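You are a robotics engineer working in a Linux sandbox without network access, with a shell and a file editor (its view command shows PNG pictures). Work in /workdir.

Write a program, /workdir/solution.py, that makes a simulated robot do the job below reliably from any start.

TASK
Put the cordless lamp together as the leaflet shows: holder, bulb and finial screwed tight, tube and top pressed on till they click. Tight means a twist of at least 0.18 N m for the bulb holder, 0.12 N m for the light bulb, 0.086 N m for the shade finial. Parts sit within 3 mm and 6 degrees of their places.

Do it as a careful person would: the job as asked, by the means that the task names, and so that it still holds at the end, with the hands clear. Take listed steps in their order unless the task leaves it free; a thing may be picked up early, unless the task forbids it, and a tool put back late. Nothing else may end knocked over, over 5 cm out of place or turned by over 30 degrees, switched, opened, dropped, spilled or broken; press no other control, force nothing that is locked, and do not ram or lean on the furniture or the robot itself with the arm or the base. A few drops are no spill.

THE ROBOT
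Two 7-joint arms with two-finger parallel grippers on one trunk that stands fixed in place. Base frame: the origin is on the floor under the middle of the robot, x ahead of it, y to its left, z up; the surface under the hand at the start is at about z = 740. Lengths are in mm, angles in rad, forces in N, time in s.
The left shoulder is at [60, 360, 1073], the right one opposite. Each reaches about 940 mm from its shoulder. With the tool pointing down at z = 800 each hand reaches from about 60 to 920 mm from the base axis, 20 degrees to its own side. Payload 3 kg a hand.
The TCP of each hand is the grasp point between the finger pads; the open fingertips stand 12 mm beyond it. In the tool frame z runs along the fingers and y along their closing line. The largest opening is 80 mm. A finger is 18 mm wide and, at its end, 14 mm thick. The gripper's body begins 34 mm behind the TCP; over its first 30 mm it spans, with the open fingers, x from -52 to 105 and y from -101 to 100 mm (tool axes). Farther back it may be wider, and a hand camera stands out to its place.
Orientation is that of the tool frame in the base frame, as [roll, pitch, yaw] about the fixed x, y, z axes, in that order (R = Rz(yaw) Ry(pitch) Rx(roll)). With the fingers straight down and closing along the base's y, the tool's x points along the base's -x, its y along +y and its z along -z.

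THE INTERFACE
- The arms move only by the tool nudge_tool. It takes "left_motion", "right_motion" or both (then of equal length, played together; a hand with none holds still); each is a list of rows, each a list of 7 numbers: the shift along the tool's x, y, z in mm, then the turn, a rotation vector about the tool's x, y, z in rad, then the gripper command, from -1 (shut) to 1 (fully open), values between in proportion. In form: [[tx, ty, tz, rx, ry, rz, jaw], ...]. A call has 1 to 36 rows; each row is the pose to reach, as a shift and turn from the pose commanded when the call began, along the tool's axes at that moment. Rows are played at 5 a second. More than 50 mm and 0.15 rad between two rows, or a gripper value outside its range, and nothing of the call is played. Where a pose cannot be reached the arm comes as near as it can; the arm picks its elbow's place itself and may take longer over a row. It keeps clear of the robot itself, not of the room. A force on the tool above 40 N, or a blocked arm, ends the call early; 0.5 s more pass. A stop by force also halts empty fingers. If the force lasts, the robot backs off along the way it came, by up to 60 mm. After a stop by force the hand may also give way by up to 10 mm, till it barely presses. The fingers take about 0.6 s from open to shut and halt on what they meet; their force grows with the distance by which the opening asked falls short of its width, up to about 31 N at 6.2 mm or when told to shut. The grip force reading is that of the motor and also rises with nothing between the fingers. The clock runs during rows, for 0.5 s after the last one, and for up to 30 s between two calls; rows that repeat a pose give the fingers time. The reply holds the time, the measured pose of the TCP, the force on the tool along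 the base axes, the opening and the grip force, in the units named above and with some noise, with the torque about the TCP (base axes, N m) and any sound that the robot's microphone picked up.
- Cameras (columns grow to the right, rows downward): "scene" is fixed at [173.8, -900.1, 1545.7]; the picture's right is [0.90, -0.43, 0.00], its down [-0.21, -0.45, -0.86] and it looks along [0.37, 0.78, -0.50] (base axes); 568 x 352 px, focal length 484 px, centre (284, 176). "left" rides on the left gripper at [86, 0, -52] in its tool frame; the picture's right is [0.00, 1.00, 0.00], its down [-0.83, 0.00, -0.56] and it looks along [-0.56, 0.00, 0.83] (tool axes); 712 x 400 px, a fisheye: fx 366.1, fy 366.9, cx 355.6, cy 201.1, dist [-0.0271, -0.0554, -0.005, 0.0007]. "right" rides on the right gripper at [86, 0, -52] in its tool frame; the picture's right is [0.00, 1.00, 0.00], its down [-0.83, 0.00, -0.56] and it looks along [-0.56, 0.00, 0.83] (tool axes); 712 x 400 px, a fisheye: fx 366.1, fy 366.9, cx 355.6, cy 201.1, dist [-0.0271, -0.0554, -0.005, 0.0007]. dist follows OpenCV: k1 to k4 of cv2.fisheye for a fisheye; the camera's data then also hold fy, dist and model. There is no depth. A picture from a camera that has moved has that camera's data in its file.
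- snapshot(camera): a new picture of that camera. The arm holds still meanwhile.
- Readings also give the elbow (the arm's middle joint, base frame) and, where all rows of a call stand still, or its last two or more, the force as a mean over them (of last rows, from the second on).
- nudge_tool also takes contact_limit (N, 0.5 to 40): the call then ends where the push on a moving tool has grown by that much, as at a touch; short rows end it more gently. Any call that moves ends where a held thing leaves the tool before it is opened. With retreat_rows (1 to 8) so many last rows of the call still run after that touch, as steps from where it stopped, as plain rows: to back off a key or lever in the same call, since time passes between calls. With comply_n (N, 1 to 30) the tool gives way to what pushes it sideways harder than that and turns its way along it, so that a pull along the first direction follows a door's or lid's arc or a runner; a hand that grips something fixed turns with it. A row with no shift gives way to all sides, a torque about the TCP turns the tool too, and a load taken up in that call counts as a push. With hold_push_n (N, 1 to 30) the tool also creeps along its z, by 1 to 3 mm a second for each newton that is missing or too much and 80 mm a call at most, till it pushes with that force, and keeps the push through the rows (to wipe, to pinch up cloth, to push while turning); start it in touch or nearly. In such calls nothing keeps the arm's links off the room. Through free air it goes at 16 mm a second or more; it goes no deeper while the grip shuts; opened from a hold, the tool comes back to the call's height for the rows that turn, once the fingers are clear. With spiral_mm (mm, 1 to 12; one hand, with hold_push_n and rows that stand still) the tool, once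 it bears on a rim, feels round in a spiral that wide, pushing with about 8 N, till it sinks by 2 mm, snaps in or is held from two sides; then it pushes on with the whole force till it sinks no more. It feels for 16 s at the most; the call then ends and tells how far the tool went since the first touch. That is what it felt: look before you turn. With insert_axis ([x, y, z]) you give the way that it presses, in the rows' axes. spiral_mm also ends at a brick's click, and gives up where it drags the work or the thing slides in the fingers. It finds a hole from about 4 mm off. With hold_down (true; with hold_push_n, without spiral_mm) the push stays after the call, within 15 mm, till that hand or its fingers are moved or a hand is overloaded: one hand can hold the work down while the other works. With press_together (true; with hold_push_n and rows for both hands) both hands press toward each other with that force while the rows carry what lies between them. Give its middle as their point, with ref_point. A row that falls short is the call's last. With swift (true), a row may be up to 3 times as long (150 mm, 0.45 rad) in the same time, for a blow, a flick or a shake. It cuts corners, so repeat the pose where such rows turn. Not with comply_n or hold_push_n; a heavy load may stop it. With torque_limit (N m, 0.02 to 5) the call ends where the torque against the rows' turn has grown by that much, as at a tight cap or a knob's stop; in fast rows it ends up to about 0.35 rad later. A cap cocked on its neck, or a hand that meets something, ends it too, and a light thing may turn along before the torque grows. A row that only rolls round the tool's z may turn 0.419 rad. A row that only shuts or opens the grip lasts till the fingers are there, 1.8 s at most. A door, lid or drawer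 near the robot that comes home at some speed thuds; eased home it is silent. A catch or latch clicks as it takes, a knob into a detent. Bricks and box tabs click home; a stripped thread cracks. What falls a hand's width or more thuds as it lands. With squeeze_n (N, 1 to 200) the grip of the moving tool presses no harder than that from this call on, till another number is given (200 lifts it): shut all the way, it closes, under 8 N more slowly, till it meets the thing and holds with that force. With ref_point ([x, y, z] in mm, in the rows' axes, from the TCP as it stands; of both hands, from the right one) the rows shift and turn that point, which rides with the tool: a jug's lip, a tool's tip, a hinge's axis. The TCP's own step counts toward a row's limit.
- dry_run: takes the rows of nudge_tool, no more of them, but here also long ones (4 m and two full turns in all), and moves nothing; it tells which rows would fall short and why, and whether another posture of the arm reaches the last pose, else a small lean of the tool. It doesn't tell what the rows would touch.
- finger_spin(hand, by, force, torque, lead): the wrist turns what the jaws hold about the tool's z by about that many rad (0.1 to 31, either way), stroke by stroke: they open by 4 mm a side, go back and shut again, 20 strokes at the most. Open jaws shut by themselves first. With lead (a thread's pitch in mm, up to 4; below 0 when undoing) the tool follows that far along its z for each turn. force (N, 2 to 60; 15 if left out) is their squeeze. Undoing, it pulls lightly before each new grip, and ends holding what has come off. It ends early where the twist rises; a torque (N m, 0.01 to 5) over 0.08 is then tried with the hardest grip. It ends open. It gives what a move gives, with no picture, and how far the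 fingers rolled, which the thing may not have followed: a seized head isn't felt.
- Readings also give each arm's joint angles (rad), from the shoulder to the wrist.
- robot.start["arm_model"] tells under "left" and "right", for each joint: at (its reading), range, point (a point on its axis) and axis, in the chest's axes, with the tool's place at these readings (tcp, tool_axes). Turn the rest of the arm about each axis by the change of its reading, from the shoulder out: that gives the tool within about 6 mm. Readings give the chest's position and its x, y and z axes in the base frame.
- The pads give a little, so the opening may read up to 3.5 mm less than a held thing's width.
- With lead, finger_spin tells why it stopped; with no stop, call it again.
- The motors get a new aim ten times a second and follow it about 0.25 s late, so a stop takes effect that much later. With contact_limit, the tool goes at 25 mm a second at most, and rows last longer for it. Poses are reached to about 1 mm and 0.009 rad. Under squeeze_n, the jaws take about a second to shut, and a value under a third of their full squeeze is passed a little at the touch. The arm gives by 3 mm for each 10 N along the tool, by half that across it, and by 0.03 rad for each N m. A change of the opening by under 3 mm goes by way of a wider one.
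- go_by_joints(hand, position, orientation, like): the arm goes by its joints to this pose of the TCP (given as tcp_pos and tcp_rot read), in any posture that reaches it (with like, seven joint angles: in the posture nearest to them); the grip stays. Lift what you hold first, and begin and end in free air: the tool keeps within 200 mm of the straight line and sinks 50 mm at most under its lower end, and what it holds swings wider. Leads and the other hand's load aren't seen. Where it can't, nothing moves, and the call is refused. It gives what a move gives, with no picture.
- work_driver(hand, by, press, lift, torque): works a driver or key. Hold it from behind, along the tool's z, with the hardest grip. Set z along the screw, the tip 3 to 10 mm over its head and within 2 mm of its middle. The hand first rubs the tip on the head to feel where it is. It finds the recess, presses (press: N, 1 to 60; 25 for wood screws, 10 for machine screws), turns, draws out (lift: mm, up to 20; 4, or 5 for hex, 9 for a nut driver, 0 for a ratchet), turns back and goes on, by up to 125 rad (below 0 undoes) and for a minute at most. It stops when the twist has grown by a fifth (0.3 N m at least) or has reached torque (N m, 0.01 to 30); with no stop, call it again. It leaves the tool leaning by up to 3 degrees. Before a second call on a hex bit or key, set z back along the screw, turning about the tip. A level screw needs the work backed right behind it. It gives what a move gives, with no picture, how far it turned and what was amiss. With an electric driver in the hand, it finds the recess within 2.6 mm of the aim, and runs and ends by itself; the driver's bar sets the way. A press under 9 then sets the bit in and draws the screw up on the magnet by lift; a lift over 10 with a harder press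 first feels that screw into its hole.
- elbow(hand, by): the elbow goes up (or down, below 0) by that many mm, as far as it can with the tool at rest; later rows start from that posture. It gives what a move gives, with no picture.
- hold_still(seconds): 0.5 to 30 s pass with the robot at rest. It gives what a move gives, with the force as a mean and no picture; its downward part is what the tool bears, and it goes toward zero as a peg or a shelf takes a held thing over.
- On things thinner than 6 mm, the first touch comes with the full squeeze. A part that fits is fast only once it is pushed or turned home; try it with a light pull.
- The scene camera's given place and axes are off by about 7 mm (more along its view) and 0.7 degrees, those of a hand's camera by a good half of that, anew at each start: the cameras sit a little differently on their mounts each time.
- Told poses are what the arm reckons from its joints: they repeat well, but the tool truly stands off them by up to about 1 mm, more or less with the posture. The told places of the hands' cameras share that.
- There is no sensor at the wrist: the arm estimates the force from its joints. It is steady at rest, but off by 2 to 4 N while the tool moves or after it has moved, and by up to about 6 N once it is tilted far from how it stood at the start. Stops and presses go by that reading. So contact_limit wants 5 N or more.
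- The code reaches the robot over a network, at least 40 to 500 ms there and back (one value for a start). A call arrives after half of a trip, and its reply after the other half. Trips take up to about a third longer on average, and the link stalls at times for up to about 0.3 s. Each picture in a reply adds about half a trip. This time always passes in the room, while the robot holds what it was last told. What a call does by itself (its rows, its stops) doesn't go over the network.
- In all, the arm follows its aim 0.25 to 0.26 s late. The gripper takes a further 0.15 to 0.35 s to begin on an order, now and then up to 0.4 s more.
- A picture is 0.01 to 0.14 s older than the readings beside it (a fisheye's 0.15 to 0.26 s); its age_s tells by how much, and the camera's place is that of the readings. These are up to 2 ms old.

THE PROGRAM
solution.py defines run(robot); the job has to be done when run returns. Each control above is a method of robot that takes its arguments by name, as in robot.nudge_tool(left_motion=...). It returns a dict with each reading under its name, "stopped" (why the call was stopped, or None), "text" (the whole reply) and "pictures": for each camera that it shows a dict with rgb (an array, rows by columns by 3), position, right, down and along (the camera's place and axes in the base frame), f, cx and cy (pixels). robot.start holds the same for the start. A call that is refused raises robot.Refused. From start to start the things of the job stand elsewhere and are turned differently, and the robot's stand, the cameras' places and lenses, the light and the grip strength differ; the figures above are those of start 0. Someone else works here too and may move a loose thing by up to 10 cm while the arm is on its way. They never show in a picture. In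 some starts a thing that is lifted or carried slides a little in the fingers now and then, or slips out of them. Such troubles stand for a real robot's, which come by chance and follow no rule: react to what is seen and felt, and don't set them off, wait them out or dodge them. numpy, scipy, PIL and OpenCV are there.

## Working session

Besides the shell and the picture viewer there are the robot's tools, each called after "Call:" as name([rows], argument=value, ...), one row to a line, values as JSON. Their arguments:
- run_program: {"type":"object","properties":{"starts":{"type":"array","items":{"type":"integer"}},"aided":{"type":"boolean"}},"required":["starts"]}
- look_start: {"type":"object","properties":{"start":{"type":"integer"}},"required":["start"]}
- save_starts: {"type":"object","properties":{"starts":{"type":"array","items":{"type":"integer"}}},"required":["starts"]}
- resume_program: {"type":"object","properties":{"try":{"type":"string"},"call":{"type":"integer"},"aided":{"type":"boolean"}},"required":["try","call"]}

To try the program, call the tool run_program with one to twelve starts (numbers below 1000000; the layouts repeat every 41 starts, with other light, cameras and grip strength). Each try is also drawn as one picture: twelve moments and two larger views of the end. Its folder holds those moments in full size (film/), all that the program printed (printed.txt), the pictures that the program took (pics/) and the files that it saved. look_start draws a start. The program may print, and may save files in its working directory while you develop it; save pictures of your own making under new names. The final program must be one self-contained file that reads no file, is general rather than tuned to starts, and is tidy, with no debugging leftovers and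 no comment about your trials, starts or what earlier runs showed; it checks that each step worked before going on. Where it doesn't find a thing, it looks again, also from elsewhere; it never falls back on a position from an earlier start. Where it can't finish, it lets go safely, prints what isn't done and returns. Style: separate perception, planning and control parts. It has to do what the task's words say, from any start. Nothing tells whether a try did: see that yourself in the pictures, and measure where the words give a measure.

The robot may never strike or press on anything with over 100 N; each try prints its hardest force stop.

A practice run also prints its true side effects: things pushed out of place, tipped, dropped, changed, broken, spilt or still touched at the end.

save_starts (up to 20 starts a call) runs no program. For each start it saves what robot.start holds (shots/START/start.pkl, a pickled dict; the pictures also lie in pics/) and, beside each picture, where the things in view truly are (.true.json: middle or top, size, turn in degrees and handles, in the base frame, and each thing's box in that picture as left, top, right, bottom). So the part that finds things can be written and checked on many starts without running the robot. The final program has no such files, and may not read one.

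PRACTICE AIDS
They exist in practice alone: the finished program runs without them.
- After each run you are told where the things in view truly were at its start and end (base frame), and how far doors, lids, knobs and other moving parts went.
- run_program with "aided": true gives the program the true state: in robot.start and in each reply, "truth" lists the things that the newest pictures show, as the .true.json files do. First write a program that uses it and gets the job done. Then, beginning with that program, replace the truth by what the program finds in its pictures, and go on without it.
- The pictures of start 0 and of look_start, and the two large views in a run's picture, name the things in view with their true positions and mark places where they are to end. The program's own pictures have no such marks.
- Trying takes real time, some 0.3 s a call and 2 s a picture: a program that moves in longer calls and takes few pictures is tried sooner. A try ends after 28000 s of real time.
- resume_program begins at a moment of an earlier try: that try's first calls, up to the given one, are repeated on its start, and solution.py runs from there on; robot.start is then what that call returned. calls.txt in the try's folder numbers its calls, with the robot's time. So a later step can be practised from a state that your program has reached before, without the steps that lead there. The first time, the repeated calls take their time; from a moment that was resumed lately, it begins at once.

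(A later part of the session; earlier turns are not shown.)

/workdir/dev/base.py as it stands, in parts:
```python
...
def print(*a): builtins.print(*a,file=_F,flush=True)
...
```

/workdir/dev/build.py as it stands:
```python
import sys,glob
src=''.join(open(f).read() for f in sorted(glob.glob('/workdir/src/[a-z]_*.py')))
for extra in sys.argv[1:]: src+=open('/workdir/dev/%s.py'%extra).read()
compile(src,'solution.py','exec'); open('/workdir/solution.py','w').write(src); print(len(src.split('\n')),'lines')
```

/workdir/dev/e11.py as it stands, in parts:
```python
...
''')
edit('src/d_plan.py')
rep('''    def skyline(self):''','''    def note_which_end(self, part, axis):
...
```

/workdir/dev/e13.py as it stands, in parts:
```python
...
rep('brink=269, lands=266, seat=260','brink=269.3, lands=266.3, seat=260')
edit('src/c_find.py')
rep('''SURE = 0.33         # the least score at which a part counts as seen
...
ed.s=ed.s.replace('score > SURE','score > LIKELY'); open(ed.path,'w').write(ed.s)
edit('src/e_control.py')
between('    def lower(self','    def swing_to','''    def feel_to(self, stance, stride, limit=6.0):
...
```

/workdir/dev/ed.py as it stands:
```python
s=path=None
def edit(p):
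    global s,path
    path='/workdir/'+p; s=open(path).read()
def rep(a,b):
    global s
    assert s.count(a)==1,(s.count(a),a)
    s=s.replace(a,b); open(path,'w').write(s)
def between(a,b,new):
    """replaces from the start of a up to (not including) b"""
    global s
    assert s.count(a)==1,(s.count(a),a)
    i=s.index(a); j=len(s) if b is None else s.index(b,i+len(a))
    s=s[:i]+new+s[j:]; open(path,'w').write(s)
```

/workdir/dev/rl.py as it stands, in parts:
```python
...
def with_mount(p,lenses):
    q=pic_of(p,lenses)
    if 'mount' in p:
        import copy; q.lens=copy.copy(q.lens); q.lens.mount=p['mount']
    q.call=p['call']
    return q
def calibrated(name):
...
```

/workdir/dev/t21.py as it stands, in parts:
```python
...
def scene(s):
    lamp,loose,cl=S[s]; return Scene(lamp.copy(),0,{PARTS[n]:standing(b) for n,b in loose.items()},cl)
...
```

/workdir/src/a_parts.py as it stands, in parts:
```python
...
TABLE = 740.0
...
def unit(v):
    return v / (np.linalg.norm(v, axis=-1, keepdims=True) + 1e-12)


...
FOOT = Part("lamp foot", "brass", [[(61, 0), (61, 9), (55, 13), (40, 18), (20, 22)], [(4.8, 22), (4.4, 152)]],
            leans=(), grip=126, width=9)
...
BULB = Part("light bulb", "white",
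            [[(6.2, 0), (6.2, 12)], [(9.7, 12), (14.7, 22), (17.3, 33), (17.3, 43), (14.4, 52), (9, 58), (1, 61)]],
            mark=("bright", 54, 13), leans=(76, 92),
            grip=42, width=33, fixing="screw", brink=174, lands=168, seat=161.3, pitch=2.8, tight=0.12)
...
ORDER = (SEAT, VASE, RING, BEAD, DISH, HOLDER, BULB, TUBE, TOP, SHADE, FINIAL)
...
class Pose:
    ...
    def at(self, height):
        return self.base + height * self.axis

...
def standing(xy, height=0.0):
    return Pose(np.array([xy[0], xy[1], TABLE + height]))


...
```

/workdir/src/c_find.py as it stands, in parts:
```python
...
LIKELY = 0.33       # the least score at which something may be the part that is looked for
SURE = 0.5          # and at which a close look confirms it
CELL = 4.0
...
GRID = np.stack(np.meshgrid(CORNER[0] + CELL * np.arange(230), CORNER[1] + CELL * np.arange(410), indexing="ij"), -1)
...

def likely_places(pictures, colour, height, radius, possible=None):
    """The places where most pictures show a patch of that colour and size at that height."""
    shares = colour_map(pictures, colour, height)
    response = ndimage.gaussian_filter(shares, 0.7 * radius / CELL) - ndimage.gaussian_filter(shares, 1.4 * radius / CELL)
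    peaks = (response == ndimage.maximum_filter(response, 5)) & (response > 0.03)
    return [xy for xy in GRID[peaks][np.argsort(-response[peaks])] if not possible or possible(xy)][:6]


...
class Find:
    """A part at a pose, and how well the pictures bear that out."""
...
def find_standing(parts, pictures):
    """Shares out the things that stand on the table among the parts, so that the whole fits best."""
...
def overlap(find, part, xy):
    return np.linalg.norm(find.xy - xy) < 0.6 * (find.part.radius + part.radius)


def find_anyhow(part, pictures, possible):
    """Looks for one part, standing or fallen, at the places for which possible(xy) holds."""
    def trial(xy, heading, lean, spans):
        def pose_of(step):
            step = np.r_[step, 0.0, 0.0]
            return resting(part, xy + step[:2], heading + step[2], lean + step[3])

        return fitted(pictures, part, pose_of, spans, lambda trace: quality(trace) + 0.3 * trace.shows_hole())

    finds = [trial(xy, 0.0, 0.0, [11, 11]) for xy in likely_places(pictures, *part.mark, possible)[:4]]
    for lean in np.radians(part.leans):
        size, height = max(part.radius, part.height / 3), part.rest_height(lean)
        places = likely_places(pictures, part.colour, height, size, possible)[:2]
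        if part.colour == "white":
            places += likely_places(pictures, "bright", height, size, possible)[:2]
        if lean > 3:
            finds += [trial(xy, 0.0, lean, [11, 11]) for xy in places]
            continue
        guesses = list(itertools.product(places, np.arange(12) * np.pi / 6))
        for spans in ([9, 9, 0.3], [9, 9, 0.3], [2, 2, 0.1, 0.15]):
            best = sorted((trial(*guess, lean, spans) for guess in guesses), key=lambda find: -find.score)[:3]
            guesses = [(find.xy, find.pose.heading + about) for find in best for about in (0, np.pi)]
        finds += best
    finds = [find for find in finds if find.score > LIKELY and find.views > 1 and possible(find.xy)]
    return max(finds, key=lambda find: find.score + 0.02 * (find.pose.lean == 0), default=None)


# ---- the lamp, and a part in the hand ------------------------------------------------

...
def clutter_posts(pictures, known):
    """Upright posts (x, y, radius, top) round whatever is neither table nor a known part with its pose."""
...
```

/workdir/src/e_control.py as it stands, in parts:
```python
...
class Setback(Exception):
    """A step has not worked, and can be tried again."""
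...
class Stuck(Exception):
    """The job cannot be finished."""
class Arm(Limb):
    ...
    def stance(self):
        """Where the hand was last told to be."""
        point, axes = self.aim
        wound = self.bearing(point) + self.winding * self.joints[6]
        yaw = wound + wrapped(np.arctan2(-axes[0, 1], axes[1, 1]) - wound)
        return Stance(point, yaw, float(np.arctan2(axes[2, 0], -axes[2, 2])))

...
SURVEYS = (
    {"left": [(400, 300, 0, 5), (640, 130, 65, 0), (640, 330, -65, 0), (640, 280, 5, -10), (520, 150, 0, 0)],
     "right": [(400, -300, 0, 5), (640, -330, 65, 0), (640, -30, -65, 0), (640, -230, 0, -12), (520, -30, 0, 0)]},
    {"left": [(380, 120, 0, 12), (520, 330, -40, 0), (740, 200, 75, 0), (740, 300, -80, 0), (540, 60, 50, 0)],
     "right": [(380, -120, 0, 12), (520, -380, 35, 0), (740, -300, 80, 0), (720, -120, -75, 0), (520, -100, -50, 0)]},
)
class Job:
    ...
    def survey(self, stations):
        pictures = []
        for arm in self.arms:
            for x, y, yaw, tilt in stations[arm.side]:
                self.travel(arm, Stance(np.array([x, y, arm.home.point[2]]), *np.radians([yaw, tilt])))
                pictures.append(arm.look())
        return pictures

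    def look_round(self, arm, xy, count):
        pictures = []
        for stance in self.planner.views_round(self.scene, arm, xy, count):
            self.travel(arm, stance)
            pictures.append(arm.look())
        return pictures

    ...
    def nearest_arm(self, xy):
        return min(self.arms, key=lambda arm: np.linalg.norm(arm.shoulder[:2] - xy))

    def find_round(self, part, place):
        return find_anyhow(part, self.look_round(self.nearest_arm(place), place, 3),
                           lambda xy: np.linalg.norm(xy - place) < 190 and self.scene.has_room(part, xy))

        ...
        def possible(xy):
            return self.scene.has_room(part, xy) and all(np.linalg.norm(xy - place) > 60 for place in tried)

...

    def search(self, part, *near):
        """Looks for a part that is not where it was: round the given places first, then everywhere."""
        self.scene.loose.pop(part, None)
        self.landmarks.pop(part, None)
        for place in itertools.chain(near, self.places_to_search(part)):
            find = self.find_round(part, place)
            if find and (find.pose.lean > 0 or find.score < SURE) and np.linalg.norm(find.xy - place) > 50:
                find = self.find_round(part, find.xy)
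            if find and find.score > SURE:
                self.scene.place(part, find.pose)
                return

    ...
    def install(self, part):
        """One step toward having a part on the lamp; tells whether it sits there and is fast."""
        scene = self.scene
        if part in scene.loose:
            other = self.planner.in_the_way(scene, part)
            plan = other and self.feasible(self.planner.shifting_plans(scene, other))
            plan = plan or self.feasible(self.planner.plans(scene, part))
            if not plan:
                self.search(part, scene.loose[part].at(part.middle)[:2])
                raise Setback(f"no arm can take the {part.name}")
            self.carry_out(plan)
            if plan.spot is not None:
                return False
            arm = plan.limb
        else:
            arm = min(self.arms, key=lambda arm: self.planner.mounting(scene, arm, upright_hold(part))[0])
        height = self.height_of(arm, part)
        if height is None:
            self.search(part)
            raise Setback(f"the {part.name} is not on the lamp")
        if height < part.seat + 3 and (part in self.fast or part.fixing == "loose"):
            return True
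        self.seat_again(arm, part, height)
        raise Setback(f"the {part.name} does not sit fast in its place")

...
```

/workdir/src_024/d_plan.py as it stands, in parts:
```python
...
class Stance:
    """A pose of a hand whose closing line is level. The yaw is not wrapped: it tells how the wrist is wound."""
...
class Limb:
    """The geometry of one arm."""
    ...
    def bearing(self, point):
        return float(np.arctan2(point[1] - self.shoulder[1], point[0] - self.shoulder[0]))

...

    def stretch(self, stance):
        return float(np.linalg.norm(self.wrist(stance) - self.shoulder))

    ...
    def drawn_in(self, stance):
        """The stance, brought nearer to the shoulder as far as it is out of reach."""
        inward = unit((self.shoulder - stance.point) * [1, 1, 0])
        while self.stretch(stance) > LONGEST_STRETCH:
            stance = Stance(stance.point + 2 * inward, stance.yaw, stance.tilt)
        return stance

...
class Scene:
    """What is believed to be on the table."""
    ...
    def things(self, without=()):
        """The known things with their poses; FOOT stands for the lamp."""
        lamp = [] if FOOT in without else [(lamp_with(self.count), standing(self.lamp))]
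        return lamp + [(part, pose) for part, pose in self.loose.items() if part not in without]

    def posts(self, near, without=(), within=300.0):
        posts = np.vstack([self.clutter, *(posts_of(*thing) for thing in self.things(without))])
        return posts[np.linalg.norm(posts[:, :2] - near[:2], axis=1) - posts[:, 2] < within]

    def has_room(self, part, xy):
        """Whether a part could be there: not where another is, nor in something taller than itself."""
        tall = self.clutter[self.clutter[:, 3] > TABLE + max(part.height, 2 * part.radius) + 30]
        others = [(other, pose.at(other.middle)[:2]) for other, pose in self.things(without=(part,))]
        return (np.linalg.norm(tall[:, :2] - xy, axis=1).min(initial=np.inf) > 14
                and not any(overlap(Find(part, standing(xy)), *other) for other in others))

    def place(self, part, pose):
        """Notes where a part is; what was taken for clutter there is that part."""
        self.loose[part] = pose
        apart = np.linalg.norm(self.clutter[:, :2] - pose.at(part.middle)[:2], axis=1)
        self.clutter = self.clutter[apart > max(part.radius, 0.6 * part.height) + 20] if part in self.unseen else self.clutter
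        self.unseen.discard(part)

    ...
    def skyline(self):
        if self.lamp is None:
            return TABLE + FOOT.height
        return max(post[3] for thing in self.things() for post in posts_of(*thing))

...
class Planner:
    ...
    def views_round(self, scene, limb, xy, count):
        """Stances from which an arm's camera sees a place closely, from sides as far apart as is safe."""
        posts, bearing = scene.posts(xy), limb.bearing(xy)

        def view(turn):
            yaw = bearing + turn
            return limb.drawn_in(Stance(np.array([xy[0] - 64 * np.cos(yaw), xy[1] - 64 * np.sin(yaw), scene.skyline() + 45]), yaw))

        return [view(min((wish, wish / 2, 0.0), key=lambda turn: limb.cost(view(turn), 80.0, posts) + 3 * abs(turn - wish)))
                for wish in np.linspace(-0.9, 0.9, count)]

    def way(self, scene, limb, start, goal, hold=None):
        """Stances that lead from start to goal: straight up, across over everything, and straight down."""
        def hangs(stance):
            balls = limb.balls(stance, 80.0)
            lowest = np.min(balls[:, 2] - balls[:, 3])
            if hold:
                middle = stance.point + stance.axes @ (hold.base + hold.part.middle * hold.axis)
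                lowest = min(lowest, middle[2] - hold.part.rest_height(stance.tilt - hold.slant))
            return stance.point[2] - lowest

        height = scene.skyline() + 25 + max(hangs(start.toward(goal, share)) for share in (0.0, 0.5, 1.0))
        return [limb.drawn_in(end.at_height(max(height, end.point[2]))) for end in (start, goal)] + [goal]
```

View /workdir/view/t40.png

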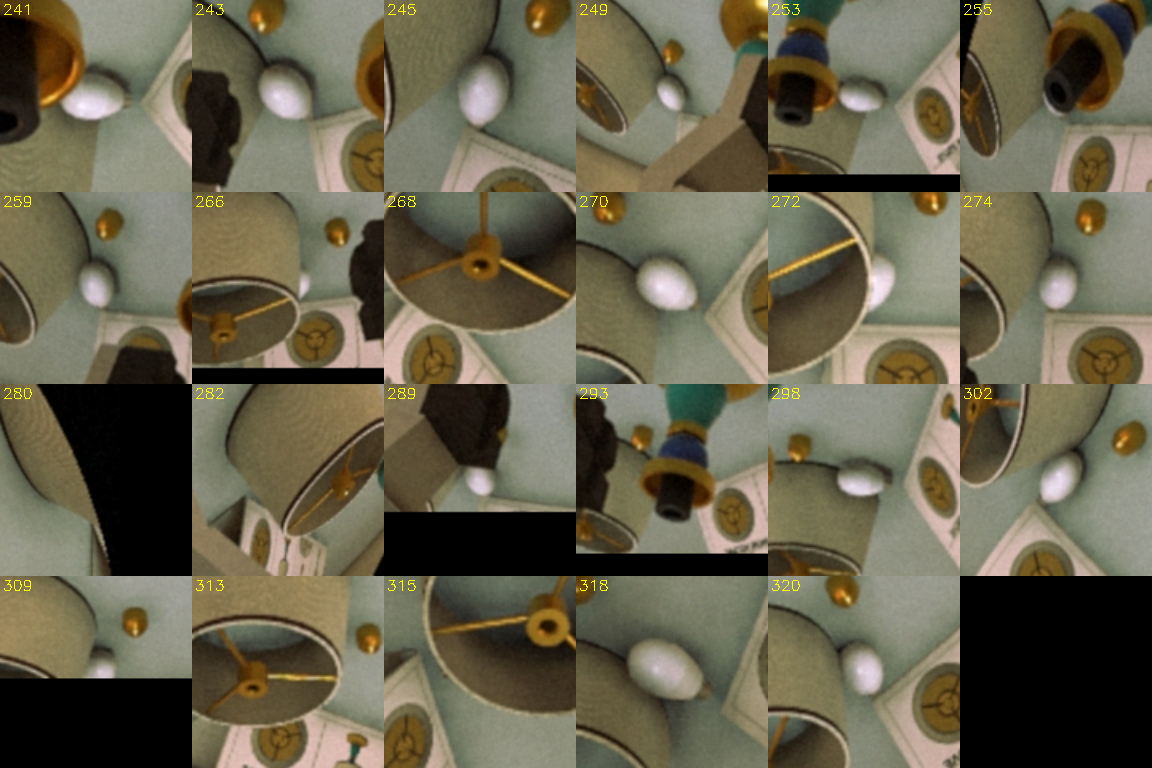

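```bash
cd /workdir/dev && cat > e14.py <<'E'
from ed import *
import ed
edit('src/c_find.py')
rep('''def likely_places(pictures, colour, height, radius, possible=None):
    """The places where most pictures show a patch of that colour and size at that height."""''','''def likely_places(pictures, colour, height, radius, chance=lambda xy: 1.0):
    """The places where most pictures show a patch of that colour and size at that height, weighted by chance."""''')
rep('''    return [xy for xy in GRID[peaks][np.argsort(-response[peaks])] if not possible or possible(xy)][:6]
''','''    weights = response[peaks] * [chance(xy) for xy in GRID[peaks]]
    return [GRID[peaks][i] for i in np.argsort(-weights)[:6] if weights[i] > 0]
''')
rep('''def find_anyhow(part, pictures, possible):
    """Looks for one part, standing or fallen, at the places for which possible(xy) holds."""''','''def find_anyhow(part, pictures, chance):
    """Looks for one part, standing or fallen; chance(xy) tells how likely a place is, from 0 to 1."""''')
ed.s=ed.s.replace(', possible)',', chance)').replace('and possible(find.xy)','and chance(find.xy) > 0'); open(ed.path,'w').write(ed.s)
edit('src/d_plan.py')
between('    def has_room','    def place(self','''    def chance(self, part, xy):
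        """How likely it is that a part is there: not in another or in something tall, and hardly on clutter."""
        under = self.clutter[np.linalg.norm(self.clutter[:, :2] - xy, axis=1) < 14]
        others = [(other, pose.at(other.middle)[:2]) for other, pose in self.things(without=(part,))]
        if (np.any(under[:, 3] > TABLE + max(part.height, 2 * part.radius) + 30)
                or any(overlap(Find(part, standing(xy)), *other) for other in others)):
            return 0.0
        return 0.25 if len(under) and part not in self.unseen else 1.0

''')
rep('''    def stretch(self, stance):
''','''    def reaches(self, xy):
        """Whether the hand can get to a place on the table in some stance."""
        return xy[0] > 260 and np.linalg.norm(xy - self.shoulder[:2]) < 900

    def stretch(self, stance):
''')
between('        posts, bearing = scene.posts(xy), limb.bearing(xy)','    def way(self','''        posts, bearing = scene.posts(xy, within=500.0), limb.bearing(xy)

        def view(turn, back):
            yaw = bearing + turn
            x, y = xy - 64 * np.array([np.cos(yaw), np.sin(yaw)]) + back * unit(limb.home.point[:2] - xy)
            return limb.drawn_in(Stance(np.array([max(x, 350.0), y, scene.skyline() + 45]), yaw))

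        def nearest_to(wish):
            def cost(option):
                return limb.cost(view(*option), 80.0, posts) + 3 * abs(option[0] - wish) + option[1] / 10

            return view(*min(itertools.product((wish, wish / 2, 0.0), (200, 100, 50, 0)), key=cost))

        return [nearest_to(wish) for wish in np.linspace(-0.9, 0.9, count)]

''')
edit('src/e_control.py')
between('    def find_round(self','    def search(self','''    def chance(self, part, xy):
        return self.scene.chance(part, xy) if self.nearest_arm(xy).reaches(xy) else 0.0

    def find_round(self, part, place):
        return find_anyhow(part, self.look_round(self.nearest_arm(place), place, 3),
                           lambda xy: self.chance(part, xy) if np.linalg.norm(xy - place) < 190 else 0.0)

    def places_to_search(self, part):
        """One place after the other at which a survey shows something like the part."""
        tried = []

        def chance(xy):
            return 0.0 if any(np.linalg.norm(xy - place) < 60 for place in tried) else self.chance(part, xy)

        for stations in SURVEYS:
            pictures = self.survey(stations)
            for _ in range(3):
                guess = find_anyhow(part, pictures, chance)
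                if not guess:
                    break
                tried.append(guess.xy)
                yield guess.xy

''')
rep('''            self.search(part)
            raise Setback(f"the {part.name} is not on the lamp")
''','''            self.search(part)
            if part not in scene.loose:
                raise Stuck(f"the {part.name} is nowhere to be seen")
            return False
''')
E
python3 e14.py && grep -n "possible\|has_room" ../src/*.py; cat > t41.py <<'E'
from rl import *
L,lenses=calibrated('025_start6')
xy=np.array([795,-141.])
S=[with_mount(p,lenses) for p in L if p['tag']=='survey'][:10]
for q in S: q.lens.mount=[p for p in L if p['side']==q.side and 'mount' in p][-1]['mount']
found={f.part:f.pose for f in find_standing((FOOT,*ORDER),S)}
sc=Scene(clutter=clutter_posts(S,found.items())); sc.lamp=found.pop(FOOT).base[:2]; sc.loose={p:found[p] for p in ORDER[7:]}; sc.count=6
limbs=[Limb('left',np.array([60,360,1073.])),Limb('right',np.array([60,-360,1073.]))]
P=[with_mount(p,lenses) for p in L if 236<p['call']<=320 and p['side']!='scene']
import time
for a,b in((236,245),(245,274),(282,320)):
    pics=[q for q in P if a<q.call<=b]; t=time.time()
    f=find_anyhow(BULB,pics,lambda p:sc.chance(BULB,p) if any(l.reaches(p) for l in limbs) else 0); print(len(pics),f and (f.xy,f.score,f.views,f.pose.lean),time.time()-t)
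pl=Planner(limbs)
for xy in([795,-141],[300,-350],[850,600],[600,630],[678,50],[940,200]):
    l=limbs[xy[1]<0]; xy=np.array(xy,float); t=time.time()
    print(xy,[(v.point.round(),round(v.yaw,2),round(l.cost(v,80.,sc.posts(xy,within=500)),1)) for v in pl.views_round(sc,l,xy,3)],time.time()-t)
E
python3 t41.py
```

```text
3 (array([ 789.27, -139.04]), 0.4231574538379763, 3, 1.4357161825760636) 2.1666269302368164
10 (array([ 789.  , -140.33]), 0.3705806810601893, 4, 1.407404438647917) 4.054830312728882
10 (array([ 789.01, -140.38]), 0.4454131524161021, 4, 1.504979404171762) 4.611852407455444
[ 795. -141.] [(array([ 743., -104.,  958.]), np.float64(-0.61), np.float64(0.2)), (array([ 734., -159.,  958.]), np.float64(0.29), np.float64(0.0)), (array([ 771., -200.,  958.]), np.float64(1.19), np.float64(0.2))] 0.08322000503540039
[ 300. -350.] [(array([ 350., -302.,  958.]), np.float64(-0.86), np.float64(0.2)), (array([ 350., -353.,  958.]), np.float64(0.04), np.float64(0.0)), (array([ 350., -402.,  958.]), np.float64(0.94), np.float64(0.2))] 0.030784130096435547
[850. 600.] [(array([615., 507., 958.]), np.float64(-0.16), np.float64(0.2)), (array([617., 478., 958.]), np.float64(0.29), np.float64(0.0)), (array([784., 515., 958.]), np.float64(1.19), np.float64(0.6))] 0.040671348571777344
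[600. 630.] [(array([487., 518., 958.]), 0.46, np.float64(1.4)), (array([487., 518., 958.]), np.float64(0.46), np.float64(1.4)), (array([559., 526., 958.]), np.float64(1.36), np.float64(0.6))] 0.02444291114807129
[678.  50.] [(array([665., 113., 958.]), np.float64(-1.36), np.float64(0.2)), (array([621.,  79., 958.]), np.float64(-0.46), np.float64(0.0)), (array([620.,  23., 958.]), np.float64(0.44), np.float64(0.2))] 0.06511354446411133
[940. 200.] [(array([848., 264., 958.]), np.float64(-1.08), np.float64(1.6)), (array([842., 218., 958.]), np.float64(-0.18), np.float64(1.4)), (array([832., 172., 958.]), np.float64(0.72), np.float64(1.6))] 0.0846245288848877
```

```bash
cd /workdir/dev && cat > e15.py <<'E'
from ed import *
edit('src/c_find.py')
rep('SURE = 0.5          #','SURE = 0.42         #')
between('    finds = [find for find in finds if find.score > LIKELY and find.views > 1','# ---- the lamp','''    finds = [replace(find, score=find.score * chance(find.xy) ** 0.2) for find in finds if find.views > 1]
    finds = [find for find in finds if find.score > LIKELY]
    return max(finds, key=lambda find: find.score + 0.02 * (find.pose.lean == 0), default=None)


''')
E
python3 e15.py && cd .. && python3 dev/build.py hooks && sed -n '/^def find_anyhow/,/^# ---- the lamp/p' src/c_find.py
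```

```text
1854 lines
def find_anyhow(part, pictures, chance):
    """Looks for one part, standing or fallen; chance(xy) tells how likely a place is, from 0 to 1."""
    def trial(xy, heading, lean, spans):
        def pose_of(step):
            step = np.r_[step, 0.0, 0.0]
            return resting(part, xy + step[:2], heading + step[2], lean + step[3])

        return fitted(pictures, part, pose_of, spans, lambda trace: quality(trace) + 0.3 * trace.shows_hole())

    finds = [trial(xy, 0.0, 0.0, [11, 11]) for xy in likely_places(pictures, *part.mark, chance)[:4]]
    for lean in np.radians(part.leans):
        size, height = max(part.radius, part.height / 3), part.rest_height(lean)
        places = likely_places(pictures, part.colour, height, size, chance)[:2]
        if part.colour == "white":
            places += likely_places(pictures, "bright", height, size, chance)[:2]
        if lean > 3:
            finds += [trial(xy, 0.0, lean, [11, 11]) for xy in places]
            continue
        guesses = list(itertools.product(places, np.arange(12) * np.pi / 6))
        for spans in ([9, 9, 0.3], [9, 9, 0.3], [2, 2, 0.1, 0.15]):
            best = sorted((trial(*guess, lean, spans) for guess in guesses), key=lambda find: -find.score)[:3]
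            guesses = [(find.xy, find.pose.heading + about) for find in best for about in (0, np.pi)]
        finds += best
    finds = [replace(find, score=find.score * chance(find.xy) ** 0.2) for find in finds if find.views > 1]
    finds = [find for find in finds if find.score > LIKELY]
    return max(finds, key=lambda find: find.score + 0.02 * (find.pose.lean == 0), default=None)


# ---- the lamp, and a part in the hand ------------------------------------------------
```

Call:
run_program(starts=[42,45,53,54,55,56,57,58,59,60], aided=true)

```text
start 42: the program ran to its end; ended at 1020 s after 397 calls; force stops 0; side effects: none; picture: runs/026_start42/film.png
truly, at the start (base frame, mm): seat disc middle [810.0, 86.0, 747.0], turned 111.0 degrees; pear vase middle [706.0, 149.0, 769.0], turned -6.0 degrees; spacer ring middle [865.0, 278.0, 745.0], turned -87.0 degrees; round bead middle [650.0, -62.0, 757.0], turned 141.0 degrees; gallery dish middle [561.0, -48.0, 747.0], turned 105.0 degrees; lamp shade middle [870.0, -356.0, 794.0], turned -70.0 degrees; bulb holder middle [684.0, 261.0, 756.0], turned 152.0 degrees; light bulb middle [572.0, -185.0, 770.0], turned -95.0 degrees; opal tube middle [838.0, -178.0, 785.0], turned 16.0 degrees; studded top middle [696.0, -321.0, 762.0], turned 52.0 degrees; shade finial middle [590.0, -422.0, 754.0], turned -145.0 degrees; lamp foot middle [778.0, -50.0, 816.0], turned -90.0 degrees
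truly, at the end (base frame, mm): seat disc middle [760.0, -87.0, 768.0], turned 75.0 degrees; pear vase middle [759.0, -87.0, 804.0], turned -69.0 degrees; spacer ring middle [760.0, -86.0, 838.0], turned -115.0 degrees; round bead middle [760.0, -86.0, 861.0], turned -166.0 degrees; gallery dish middle [760.0, -87.0, 885.0], turned 51.0 degrees; lamp shade middle [759.0, -87.0, 946.0], turned -48.0 degrees; bulb holder middle [760.0, -87.0, 898.0], turned 96.0 degrees; opal tube middle [760.0, -87.0, 927.0], turned 39.0 degrees; studded top middle [760.0, -87.0, 987.0], turned 74.0 degrees; shade finial middle [760.0, -87.0, 1014.0], turned -128.0 degrees
The lamp is together.

start 45: the program ran to its end; ended at 969 s after 373 calls; force stops 0; side effects: none; picture: runs/026_start45/film.png
truly, at the start (base frame, mm): seat disc middle [755.0, 177.0, 747.0], turned 7.0 degrees; pear vase middle [603.0, 91.0, 769.0], turned 14.0 degrees; spacer ring middle [480.0, 145.0, 745.0], turned -149.0 degrees; round bead middle [734.0, -167.0, 757.0], turned -53.0 degrees; gallery dish middle [714.0, 277.0, 747.0], turned -47.0 degrees; lamp shade middle [738.0, -325.0, 794.0], turned -90.0 degrees; bulb holder middle [609.0, 191.0, 756.0], turned -153.0 degrees; light bulb middle [713.0, 95.0, 770.0], turned -160.0 degrees; opal tube middle [456.0, -8.0, 785.0], turned -111.0 degrees; studded top middle [651.0, -175.0, 762.0], turned -10.0 degrees; shade finial middle [616.0, -352.0, 754.0], turned 107.0 degrees; lamp foot middle [678.0, -50.0, 816.0], turned -90.0 degrees; espresso cup middle [660.0, -550.0, 768.0], turned -90.0 degrees; leaflet middle [937.0, -50.0, 873.0], turned -90.0 degrees
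truly, at the end (base frame, mm): seat disc middle [678.0, -50.0, 768.0], turned 77.0 degrees; pear vase middle [678.0, -49.0, 804.0], turned 7.0 degrees; spacer ring middle [678.0, -49.0, 838.0], turned -171.0 degrees; round bead middle [679.0, -50.0, 861.0], turned 49.0 degrees; gallery dish middle [678.0, -49.0, 885.0], turned -71.0 degrees; lamp shade middle [678.0, -50.0, 946.0], turned -67.0 degrees; light bulb middle [678.0, -50.0, 931.0], turned 53.0 degrees; opal tube middle [678.0, -49.0, 927.0], turned -101.0 degrees; studded top middle [678.0, -49.0, 987.0], turned 60.0 degrees; shade finial middle [678.0, -49.0, 1014.0], turned 119.0 degrees; espresso spoon middle [557.0, -637.0, 755.0], turned -90.0 degrees; espresso spoon middle [593.0, -637.0, 755.0], turned -90.0 degrees; espresso cup middle [660.0, -550.0, 768.0], turned -90.0 degrees
The lamp is together.

start 53: the program ran to its end; ended at 1090 s after 463 calls; force stops 0; side effects: none; picture: runs/026_start53/film.png
truly, at the start (base frame, mm): seat disc middle [591.0, 86.0, 747.0], turned 99.0 degrees; pear vase middle [705.0, 235.0, 769.0], turned -126.0 degrees; spacer ring middle [579.0, 461.0, 745.0], turned -50.0 degrees; round bead middle [812.0, -43.0, 757.0], turned 41.0 degrees; gallery dish middle [601.0, 285.0, 747.0], turned -12.0 degrees; lamp shade middle [927.0, -242.0, 794.0], turned -7.0 degrees; bulb holder middle [625.0, 360.0, 756.0], turned -110.0 degrees; light bulb middle [841.0, 195.0, 770.0], turned -67.0 degrees; opal tube middle [821.0, 269.0, 785.0], turned 6.0 degrees; studded top middle [467.0, -10.0, 762.0], turned 73.0 degrees; shade finial middle [712.0, -47.0, 754.0], turned -165.0 degrees; lamp foot middle [728.0, 100.0, 816.0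], turned -90.0 degrees
truly, at the end (base frame, mm): seat disc middle [728.0, 99.0, 768.0], turned 121.0 degrees; pear vase middle [727.0, 99.0, 804.0], turned -139.0 degrees; spacer ring middle [728.0, 99.0, 838.0], turned -21.0 degrees; round bead middle [727.0, 100.0, 861.0], turned 36.0 degrees; gallery dish middle [727.0, 99.0, 885.0], turned -56.0 degrees; lamp shade middle [728.0, 98.0, 946.0], turned -52.0 degrees; opal tube middle [727.0, 99.0, 927.0], turned 21.0 degrees; studded top middle [727.0, 99.0, 987.0], turned 97.0 degrees; shade finial middle [727.0, 99.0, 1014.0], turned -141.0 degrees; espresso spoon middle [607.0, -487.0, 755.0], turned -90.0 degrees; espresso spoon middle [643.0, -487.0, 755.0], turned -90.0 degrees
The lamp is together.

start 54: the program ran to its end; ended at 1019 s after 366 calls; force stops 0; side effects: none; picture: runs/026_start54/film.png
truly, at the start (base frame, mm): seat disc middle [481.0, -127.0, 747.0], turned 140.0 degrees; pear vase middle [554.0, 226.0, 769.0], turned 123.0 degrees; spacer ring middle [841.0, 282.0, 745.0], turned 31.0 degrees; round bead middle [604.0, 108.0, 757.0], turned -61.0 degrees; gallery dish middle [650.0, 355.0, 747.0], turned -22.0 degrees; lamp shade middle [709.0, -347.0, 794.0], turned 144.0 degrees; bulb holder middle [643.0, 209.0, 756.0], turned -72.0 degrees; light bulb middle [495.0, -208.0, 770.0], turned 139.0 degrees; opal tube middle [650.0, -173.0, 785.0], turned 6.0 degrees; studded top middle [427.0, -376.0, 762.0], turned -108.0 degrees; shade finial middle [389.0, -206.0, 754.0], turned -97.0 degrees; lamp foot middle [678.0, -50.0, 816.0], turned -90.0 degrees
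truly, at the end (base frame, mm): seat disc middle [678.0, -51.0, 768.0], turned 170.0 degrees; pear vase middle [678.0, -51.0, 804.0], turned 119.0 degrees; spacer ring middle [678.0, -51.0, 838.0], turned 36.0 degrees; round bead middle [677.0, -50.0, 861.0], turned -77.0 degrees; lamp shade middle [677.0, -50.0, 946.0], turned 168.0 degrees; opal tube middle [678.0, -51.0, 927.0], turned -30.0 degrees; studded top middle [678.0, -51.0, 987.0], turned -79.0 degrees; shade finial middle [678.0, -51.0, 1014.0], turned -74.0 degrees; espresso spoon middle [557.0, -637.0, 755.0], turned -90.0 degrees; espresso spoon middle [593.0, -637.0, 755.0], turned -90.0 degrees; espresso cup middle [660.0, -550.0, 768.0], turned -90.0 degrees
The lamp is together.

start 55: the program ran to its end; ended at 910 s after 350 calls; force stops 0; side effects: none; picture: runs/026_start55/film.png
truly, at the start (base frame, mm): seat disc middle [691.0, 304.0, 747.0], turned 61.0 degrees; pear vase middle [617.0, 582.0, 769.0], turned 115.0 degrees; spacer ring middle [591.0, 439.0, 745.0], turned -138.0 degrees; round bead middle [666.0, 414.0, 757.0], turned -74.0 degrees; gallery dish middle [496.0, 372.0, 747.0], turned 13.0 degrees; lamp shade middle [712.0, -152.0, 794.0], turned -168.0 degrees; bulb holder middle [618.0, 313.0, 756.0], turned 25.0 degrees; light bulb middle [662.0, 14.0, 770.0], turned 73.0 degrees; opal tube middle [489.0, 275.0, 785.0], turned -156.0 degrees; studded top middle [438.0, -32.0, 762.0], turned -78.0 degrees; shade finial middle [484.0, -166.0, 754.0], turned 117.0 degrees; lamp foot middle [678.0, 150.0, 816.0], turned -90.0 degrees; leaflet middle [929.0, 149.0, 873.0], turned -91.0 degrees; espresso cup middle [660.0, -350.0, 768.0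], turned -90.0 degrees
truly, at the end (base frame, mm): seat disc middle [677.0, 149.0, 768.0], turned 59.0 degrees; pear vase middle [677.0, 150.0, 804.0], turned 73.0 degrees; spacer ring middle [677.0, 149.0, 838.0], turned -152.0 degrees; round bead middle [677.0, 149.0, 861.0], turned -123.0 degrees; gallery dish middle [677.0, 148.0, 885.0], turned 66.0 degrees; lamp shade middle [677.0, 147.0, 946.0], turned -147.0 degrees; opal tube middle [677.0, 148.0, 927.0], turned -164.0 degrees; studded top middle [677.0, 148.0, 987.0], turned -81.0 degrees; shade finial middle [677.0, 148.0, 1014.0], turned 133.0 degrees; espresso spoon middle [557.0, -437.0, 755.0], turned -90.0 degrees; espresso spoon middle [593.0, -437.0, 755.0], turned -90.0 degrees; espresso cup middle [660.0, -456.0, 768.0], turned -90.0 degrees; espresso cup middle [660.0, -350.0, 768.0], turned -90.0 degrees
The lamp is together.

start 56: the program ran to its end; ended at 1057 s after 357 calls; force stops 0; side effects: none; picture: runs/026_start56/film.png
truly, at the start (base frame, mm): seat disc middle [471.0, 56.0, 747.0], turned 55.0 degrees; pear vase middle [637.0, 232.0, 769.0], turned 97.0 degrees; spacer ring middle [553.0, 308.0, 745.0], turned -65.0 degrees; round bead middle [690.0, 426.0, 757.0], turned 178.0 degrees; gallery dish middle [831.0, 332.0, 747.0], turned -60.0 degrees; lamp shade middle [707.0, -258.0, 794.0], turned -71.0 degrees; bulb holder middle [636.0, 348.0, 756.0], turned -74.0 degrees; light bulb middle [527.0, -21.0, 770.0], turned 44.0 degrees; opal tube middle [709.0, -79.0, 785.0], turned 96.0 degrees; studded top middle [542.0, -223.0, 762.0], turned 87.0 degrees; shade finial middle [519.0, -147.0, 754.0], turned 136.0 degrees; lamp foot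 middle [678.0, 50.0, 816.0], turned -90.0 degrees
truly, at the end (base frame, mm): seat disc middle [678.0, 49.0, 768.0], turned 80.0 degrees; pear vase middle [678.0, 49.0, 804.0], turned 112.0 degrees; spacer ring middle [678.0, 49.0, 838.0], turned -116.0 degrees; round bead middle [679.0, 49.0, 861.0], turned 145.0 degrees; gallery dish middle [679.0, 49.0, 885.0], turned -40.0 degrees; lamp shade middle [679.0, 49.0, 946.0], turned -45.0 degrees; opal tube middle [679.0, 49.0, 927.0], turned 61.0 degrees; studded top middle [679.0, 49.0, 987.0], turned 96.0 degrees; shade finial middle [679.0, 49.0, 1014.0], turned 117.0 degrees; espresso spoon middle [557.0, -537.0, 755.0], turned -90.0 degrees; espresso spoon middle [593.0, -537.0, 755.0], turned -90.0 degrees; espresso cup middle [660.0, -450.0, 768.0], turned -90.0 degrees; espresso cup middle [660.0, -556.0, 768.0], turned -90.0 degrees
The lamp is together.

start 57: the program ran to its end; ended at 683 s after 311 calls; force stops 0; side effects: none; picture: runs/026_start57/film.png
truly, at the start (base frame, mm): seat disc middle [507.0, -4.0, 747.0], turned -82.0 degrees; pear vase middle [727.0, 168.0, 769.0], turned 90.0 degrees; spacer ring middle [666.0, 250.0, 745.0], turned 19.0 degrees; round bead middle [558.0, 112.0, 757.0], turned 26.0 degrees; gallery dish middle [743.0, 388.0, 747.0], turned 126.0 degrees; lamp shade middle [806.0, -291.0, 794.0], turned -100.0 degrees; bulb holder middle [839.0, 312.0, 756.0], turned 31.0 degrees; light bulb middle [456.0, -113.0, 770.0], turned 63.0 degrees; opal tube middle [642.0, -313.0, 785.0], turned -4.0 degrees; studded top middle [592.0, -409.0, 762.0], turned -132.0 degrees; shade finial middle [686.0, -150.0, 754.0], turned 110.0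 degrees; lamp foot middle [678.0, 0.0, 816.0], turned -90.0 degrees; espresso cup middle [660.0, -500.0, 768.0], turned -90.0 degrees; leaflet middle [881.0, 54.0, 873.0], turned -90.0 degrees
truly, at the end (base frame, mm): seat disc middle [691.0, 9.0, 768.0], turned -100.0 degrees; pear vase middle [691.0, 9.0, 804.0], turned 37.0 degrees; spacer ring middle [691.0, 9.0, 838.0], turned -24.0 degrees; round bead middle [691.0, 10.0, 861.0], turned -2.0 degrees; gallery dish middle [690.0, 9.0, 885.0], turned 70.0 degrees; lamp shade middle [806.0, -291.0, 794.0], turned -100.0 degrees; bulb holder middle [691.0, 9.0, 898.0], turned -39.0 degrees; light bulb middle [691.0, 9.0, 932.0], turned -122.0 degrees; opal tube middle [642.0, -313.0, 785.0], turned -4.0 degrees; studded top middle [592.0, -409.0, 762.0], turned -132.0 degrees; shade finial middle [686.0, -150.0, 754.0], turned 110.0 degrees; espresso spoon middle [557.0, -587.0, 755.0], turned -90.0 degrees; espresso spoon middle [593.0, -587.0, 755.0], turned -90.0 degrees; espresso cup middle [660.0, -500.0, 768.0], turned -90.0 degrees; espresso cup middle [660.0, -606.0, 768.0], turned -90.0 degrees
Not done: light bulb, opal tube, studded top, lamp shade, shade finial (the light bulb is nowhere to be seen).

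start 58: the program ran to its end; ended at 963 s after 365 calls; force stops 0; side effects: none; picture: runs/026_start58/film.png
truly, at the start (base frame, mm): seat disc middle [549.0, 399.0, 747.0], turned 39.0 degrees; pear vase middle [810.0, 337.0, 769.0], turned 72.0 degrees; spacer ring middle [671.0, 231.0, 745.0], turned 155.0 degrees; round bead middle [620.0, 313.0, 757.0], turned 51.0 degrees; gallery dish middle [541.0, 184.0, 747.0], turned 85.0 degrees; lamp shade middle [753.0, -212.0, 794.0], turned -156.0 degrees; bulb holder middle [807.0, 416.0, 756.0], turned -43.0 degrees; light bulb middle [534.0, -73.0, 770.0], turned -93.0 degrees; opal tube middle [779.0, 249.0, 785.0], turned -95.0 degrees; studded top middle [503.0, 70.0, 762.0], turned -57.0 degrees; shade finial middle [446.0, -120.0, 754.0], turned -91.0 degrees; lamp foot middle [728.0, 100.0, 816.0], turned -90.0 degrees
truly, at the end (base frame, mm): seat disc middle [728.0, 99.0, 768.0], turned 62.0 degrees; pear vase middle [728.0, 100.0, 804.0], turned -169.0 degrees; spacer ring middle [728.0, 100.0, 838.0], turned 160.0 degrees; round bead middle [728.0, 99.0, 861.0], turned 35.0 degrees; lamp shade middle [728.0, 100.0, 946.0], turned -134.0 degrees; opal tube middle [728.0, 99.0, 927.0], turned -138.0 degrees; studded top middle [728.0, 99.0, 987.0], turned -44.0 degrees; shade finial middle [728.0, 99.0, 1014.0], turned -74.0 degrees; espresso spoon middle [607.0, -487.0, 755.0], turned -90.0 degrees; espresso spoon middle [643.0, -487.0, 755.0], turned -90.0 degrees
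The lamp is together.

start 59: the program ran to its end; ended at 1058 s after 372 calls; force stops 0; side effects: none; picture: runs/026_start59/film.png
truly, at the start (base frame, mm): seat disc middle [692.0, 270.0, 747.0], turned -24.0 degrees; pear vase middle [762.0, 381.0, 769.0], turned 44.0 degrees; spacer ring middle [531.0, 334.0, 745.0], turned 154.0 degrees; round bead middle [734.0, -99.0, 757.0], turned 118.0 degrees; gallery dish middle [714.0, 188.0, 747.0], turned -174.0 degrees; lamp shade middle [730.0, -296.0, 794.0], turned -94.0 degrees; bulb holder middle [544.0, 164.0, 756.0], turned -58.0 degrees; light bulb middle [497.0, 69.0, 770.0], turned -100.0 degrees; opal tube middle [606.0, 156.0, 785.0], turned -176.0 degrees; studded top middle [525.0, -347.0, 762.0], turned -85.0 degrees; shade finial middle [512.0, -146.0, 754.0], turned -11.0 degrees; lamp foot middle [678.0, 50.0, 816.0], turned -90.0 degrees
truly, at the end (base frame, mm): seat disc middle [677.0, 49.0, 768.0], turned 32.0 degrees; pear vase middle [677.0, 49.0, 804.0], turned 15.0 degrees; spacer ring middle [678.0, 49.0, 838.0], turned 130.0 degrees; round bead middle [678.0, 50.0, 861.0], turned 115.0 degrees; gallery dish middle [678.0, 49.0, 885.0], turned -66.0 degrees; lamp shade middle [678.0, 50.0, 946.0], turned -67.0 degrees; light bulb middle [678.0, 50.0, 932.0], turned 89.0 degrees; opal tube middle [678.0, 49.0, 927.0], turned -169.0 degrees; studded top middle [678.0, 49.0, 987.0], turned -53.0 degrees; shade finial middle [678.0, 49.0, 1014.0], turned -36.0 degrees; espresso spoon middle [557.0, -537.0, 755.0], turned -90.0 degrees; espresso spoon middle [593.0, -537.0, 755.0], turned -90.0 degrees; espresso cup middle [660.0, -450.0, 768.0],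 turned -90.0 degrees; espresso cup middle [660.0, -556.0, 768.0], turned -90.0 degrees
The lamp is together.

start 60: the program ran to its end; ended at 947 s after 383 calls; force stops 0; side effects: none; picture: runs/026_start60/film.png
truly, at the start (base frame, mm): seat disc middle [559.0, 69.0, 747.0], turned -83.0 degrees; pear vase middle [688.0, 192.0, 769.0], turned 92.0 degrees; spacer ring middle [644.0, 68.0, 745.0], turned 20.0 degrees; round bead middle [804.0, 268.0, 757.0], turned -47.0 degrees; gallery dish middle [535.0, 239.0, 747.0], turned -97.0 degrees; lamp shade middle [688.0, -380.0, 794.0], turned -87.0 degrees; bulb holder middle [565.0, 163.0, 756.0], turned -177.0 degrees; light bulb middle [692.0, -169.0, 770.0], turned 75.0 degrees; opal tube middle [531.0, -135.0, 785.0], turned -24.0 degrees; studded top middle [511.0, -265.0, 762.0], turned 53.0 degrees; shade finial middle [836.0, 10.0, 754.0], turned -108.0 degrees; lamp foot middle [728.0, -50.0, 816.0], turned -90.0 degrees
truly, at the end (base frame, mm): seat disc middle [729.0, -50.0, 768.0], turned -118.0 degrees; pear vase middle [727.0, -50.0, 804.0], turned 75.0 degrees; spacer ring middle [728.0, -50.0, 838.0], turned -36.0 degrees; round bead middle [728.0, -51.0, 861.0], turned -72.0 degrees; gallery dish middle [728.0, -50.0, 885.0], turned -70.0 degrees; lamp shade middle [729.0, -50.0, 946.0], turned -60.0 degrees; bulb holder middle [728.0, -50.0, 898.0], turned 153.0 degrees; light bulb middle [728.0, -50.0, 932.0], turned -129.0 degrees; opal tube middle [728.0, -50.0, 927.0], turned -24.0 degrees; studded top middle [728.0, -50.0, 987.0], turned 81.0 degrees; shade finial middle [728.0, -50.0, 1014.0], turned -67.0 degrees; espresso spoon middle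 [607.0, -637.0, 755.0], turned -90.0 degrees; espresso spoon middle [643.0, -637.0, 755.0], turned -90.0 degrees
The lamp is together.
```

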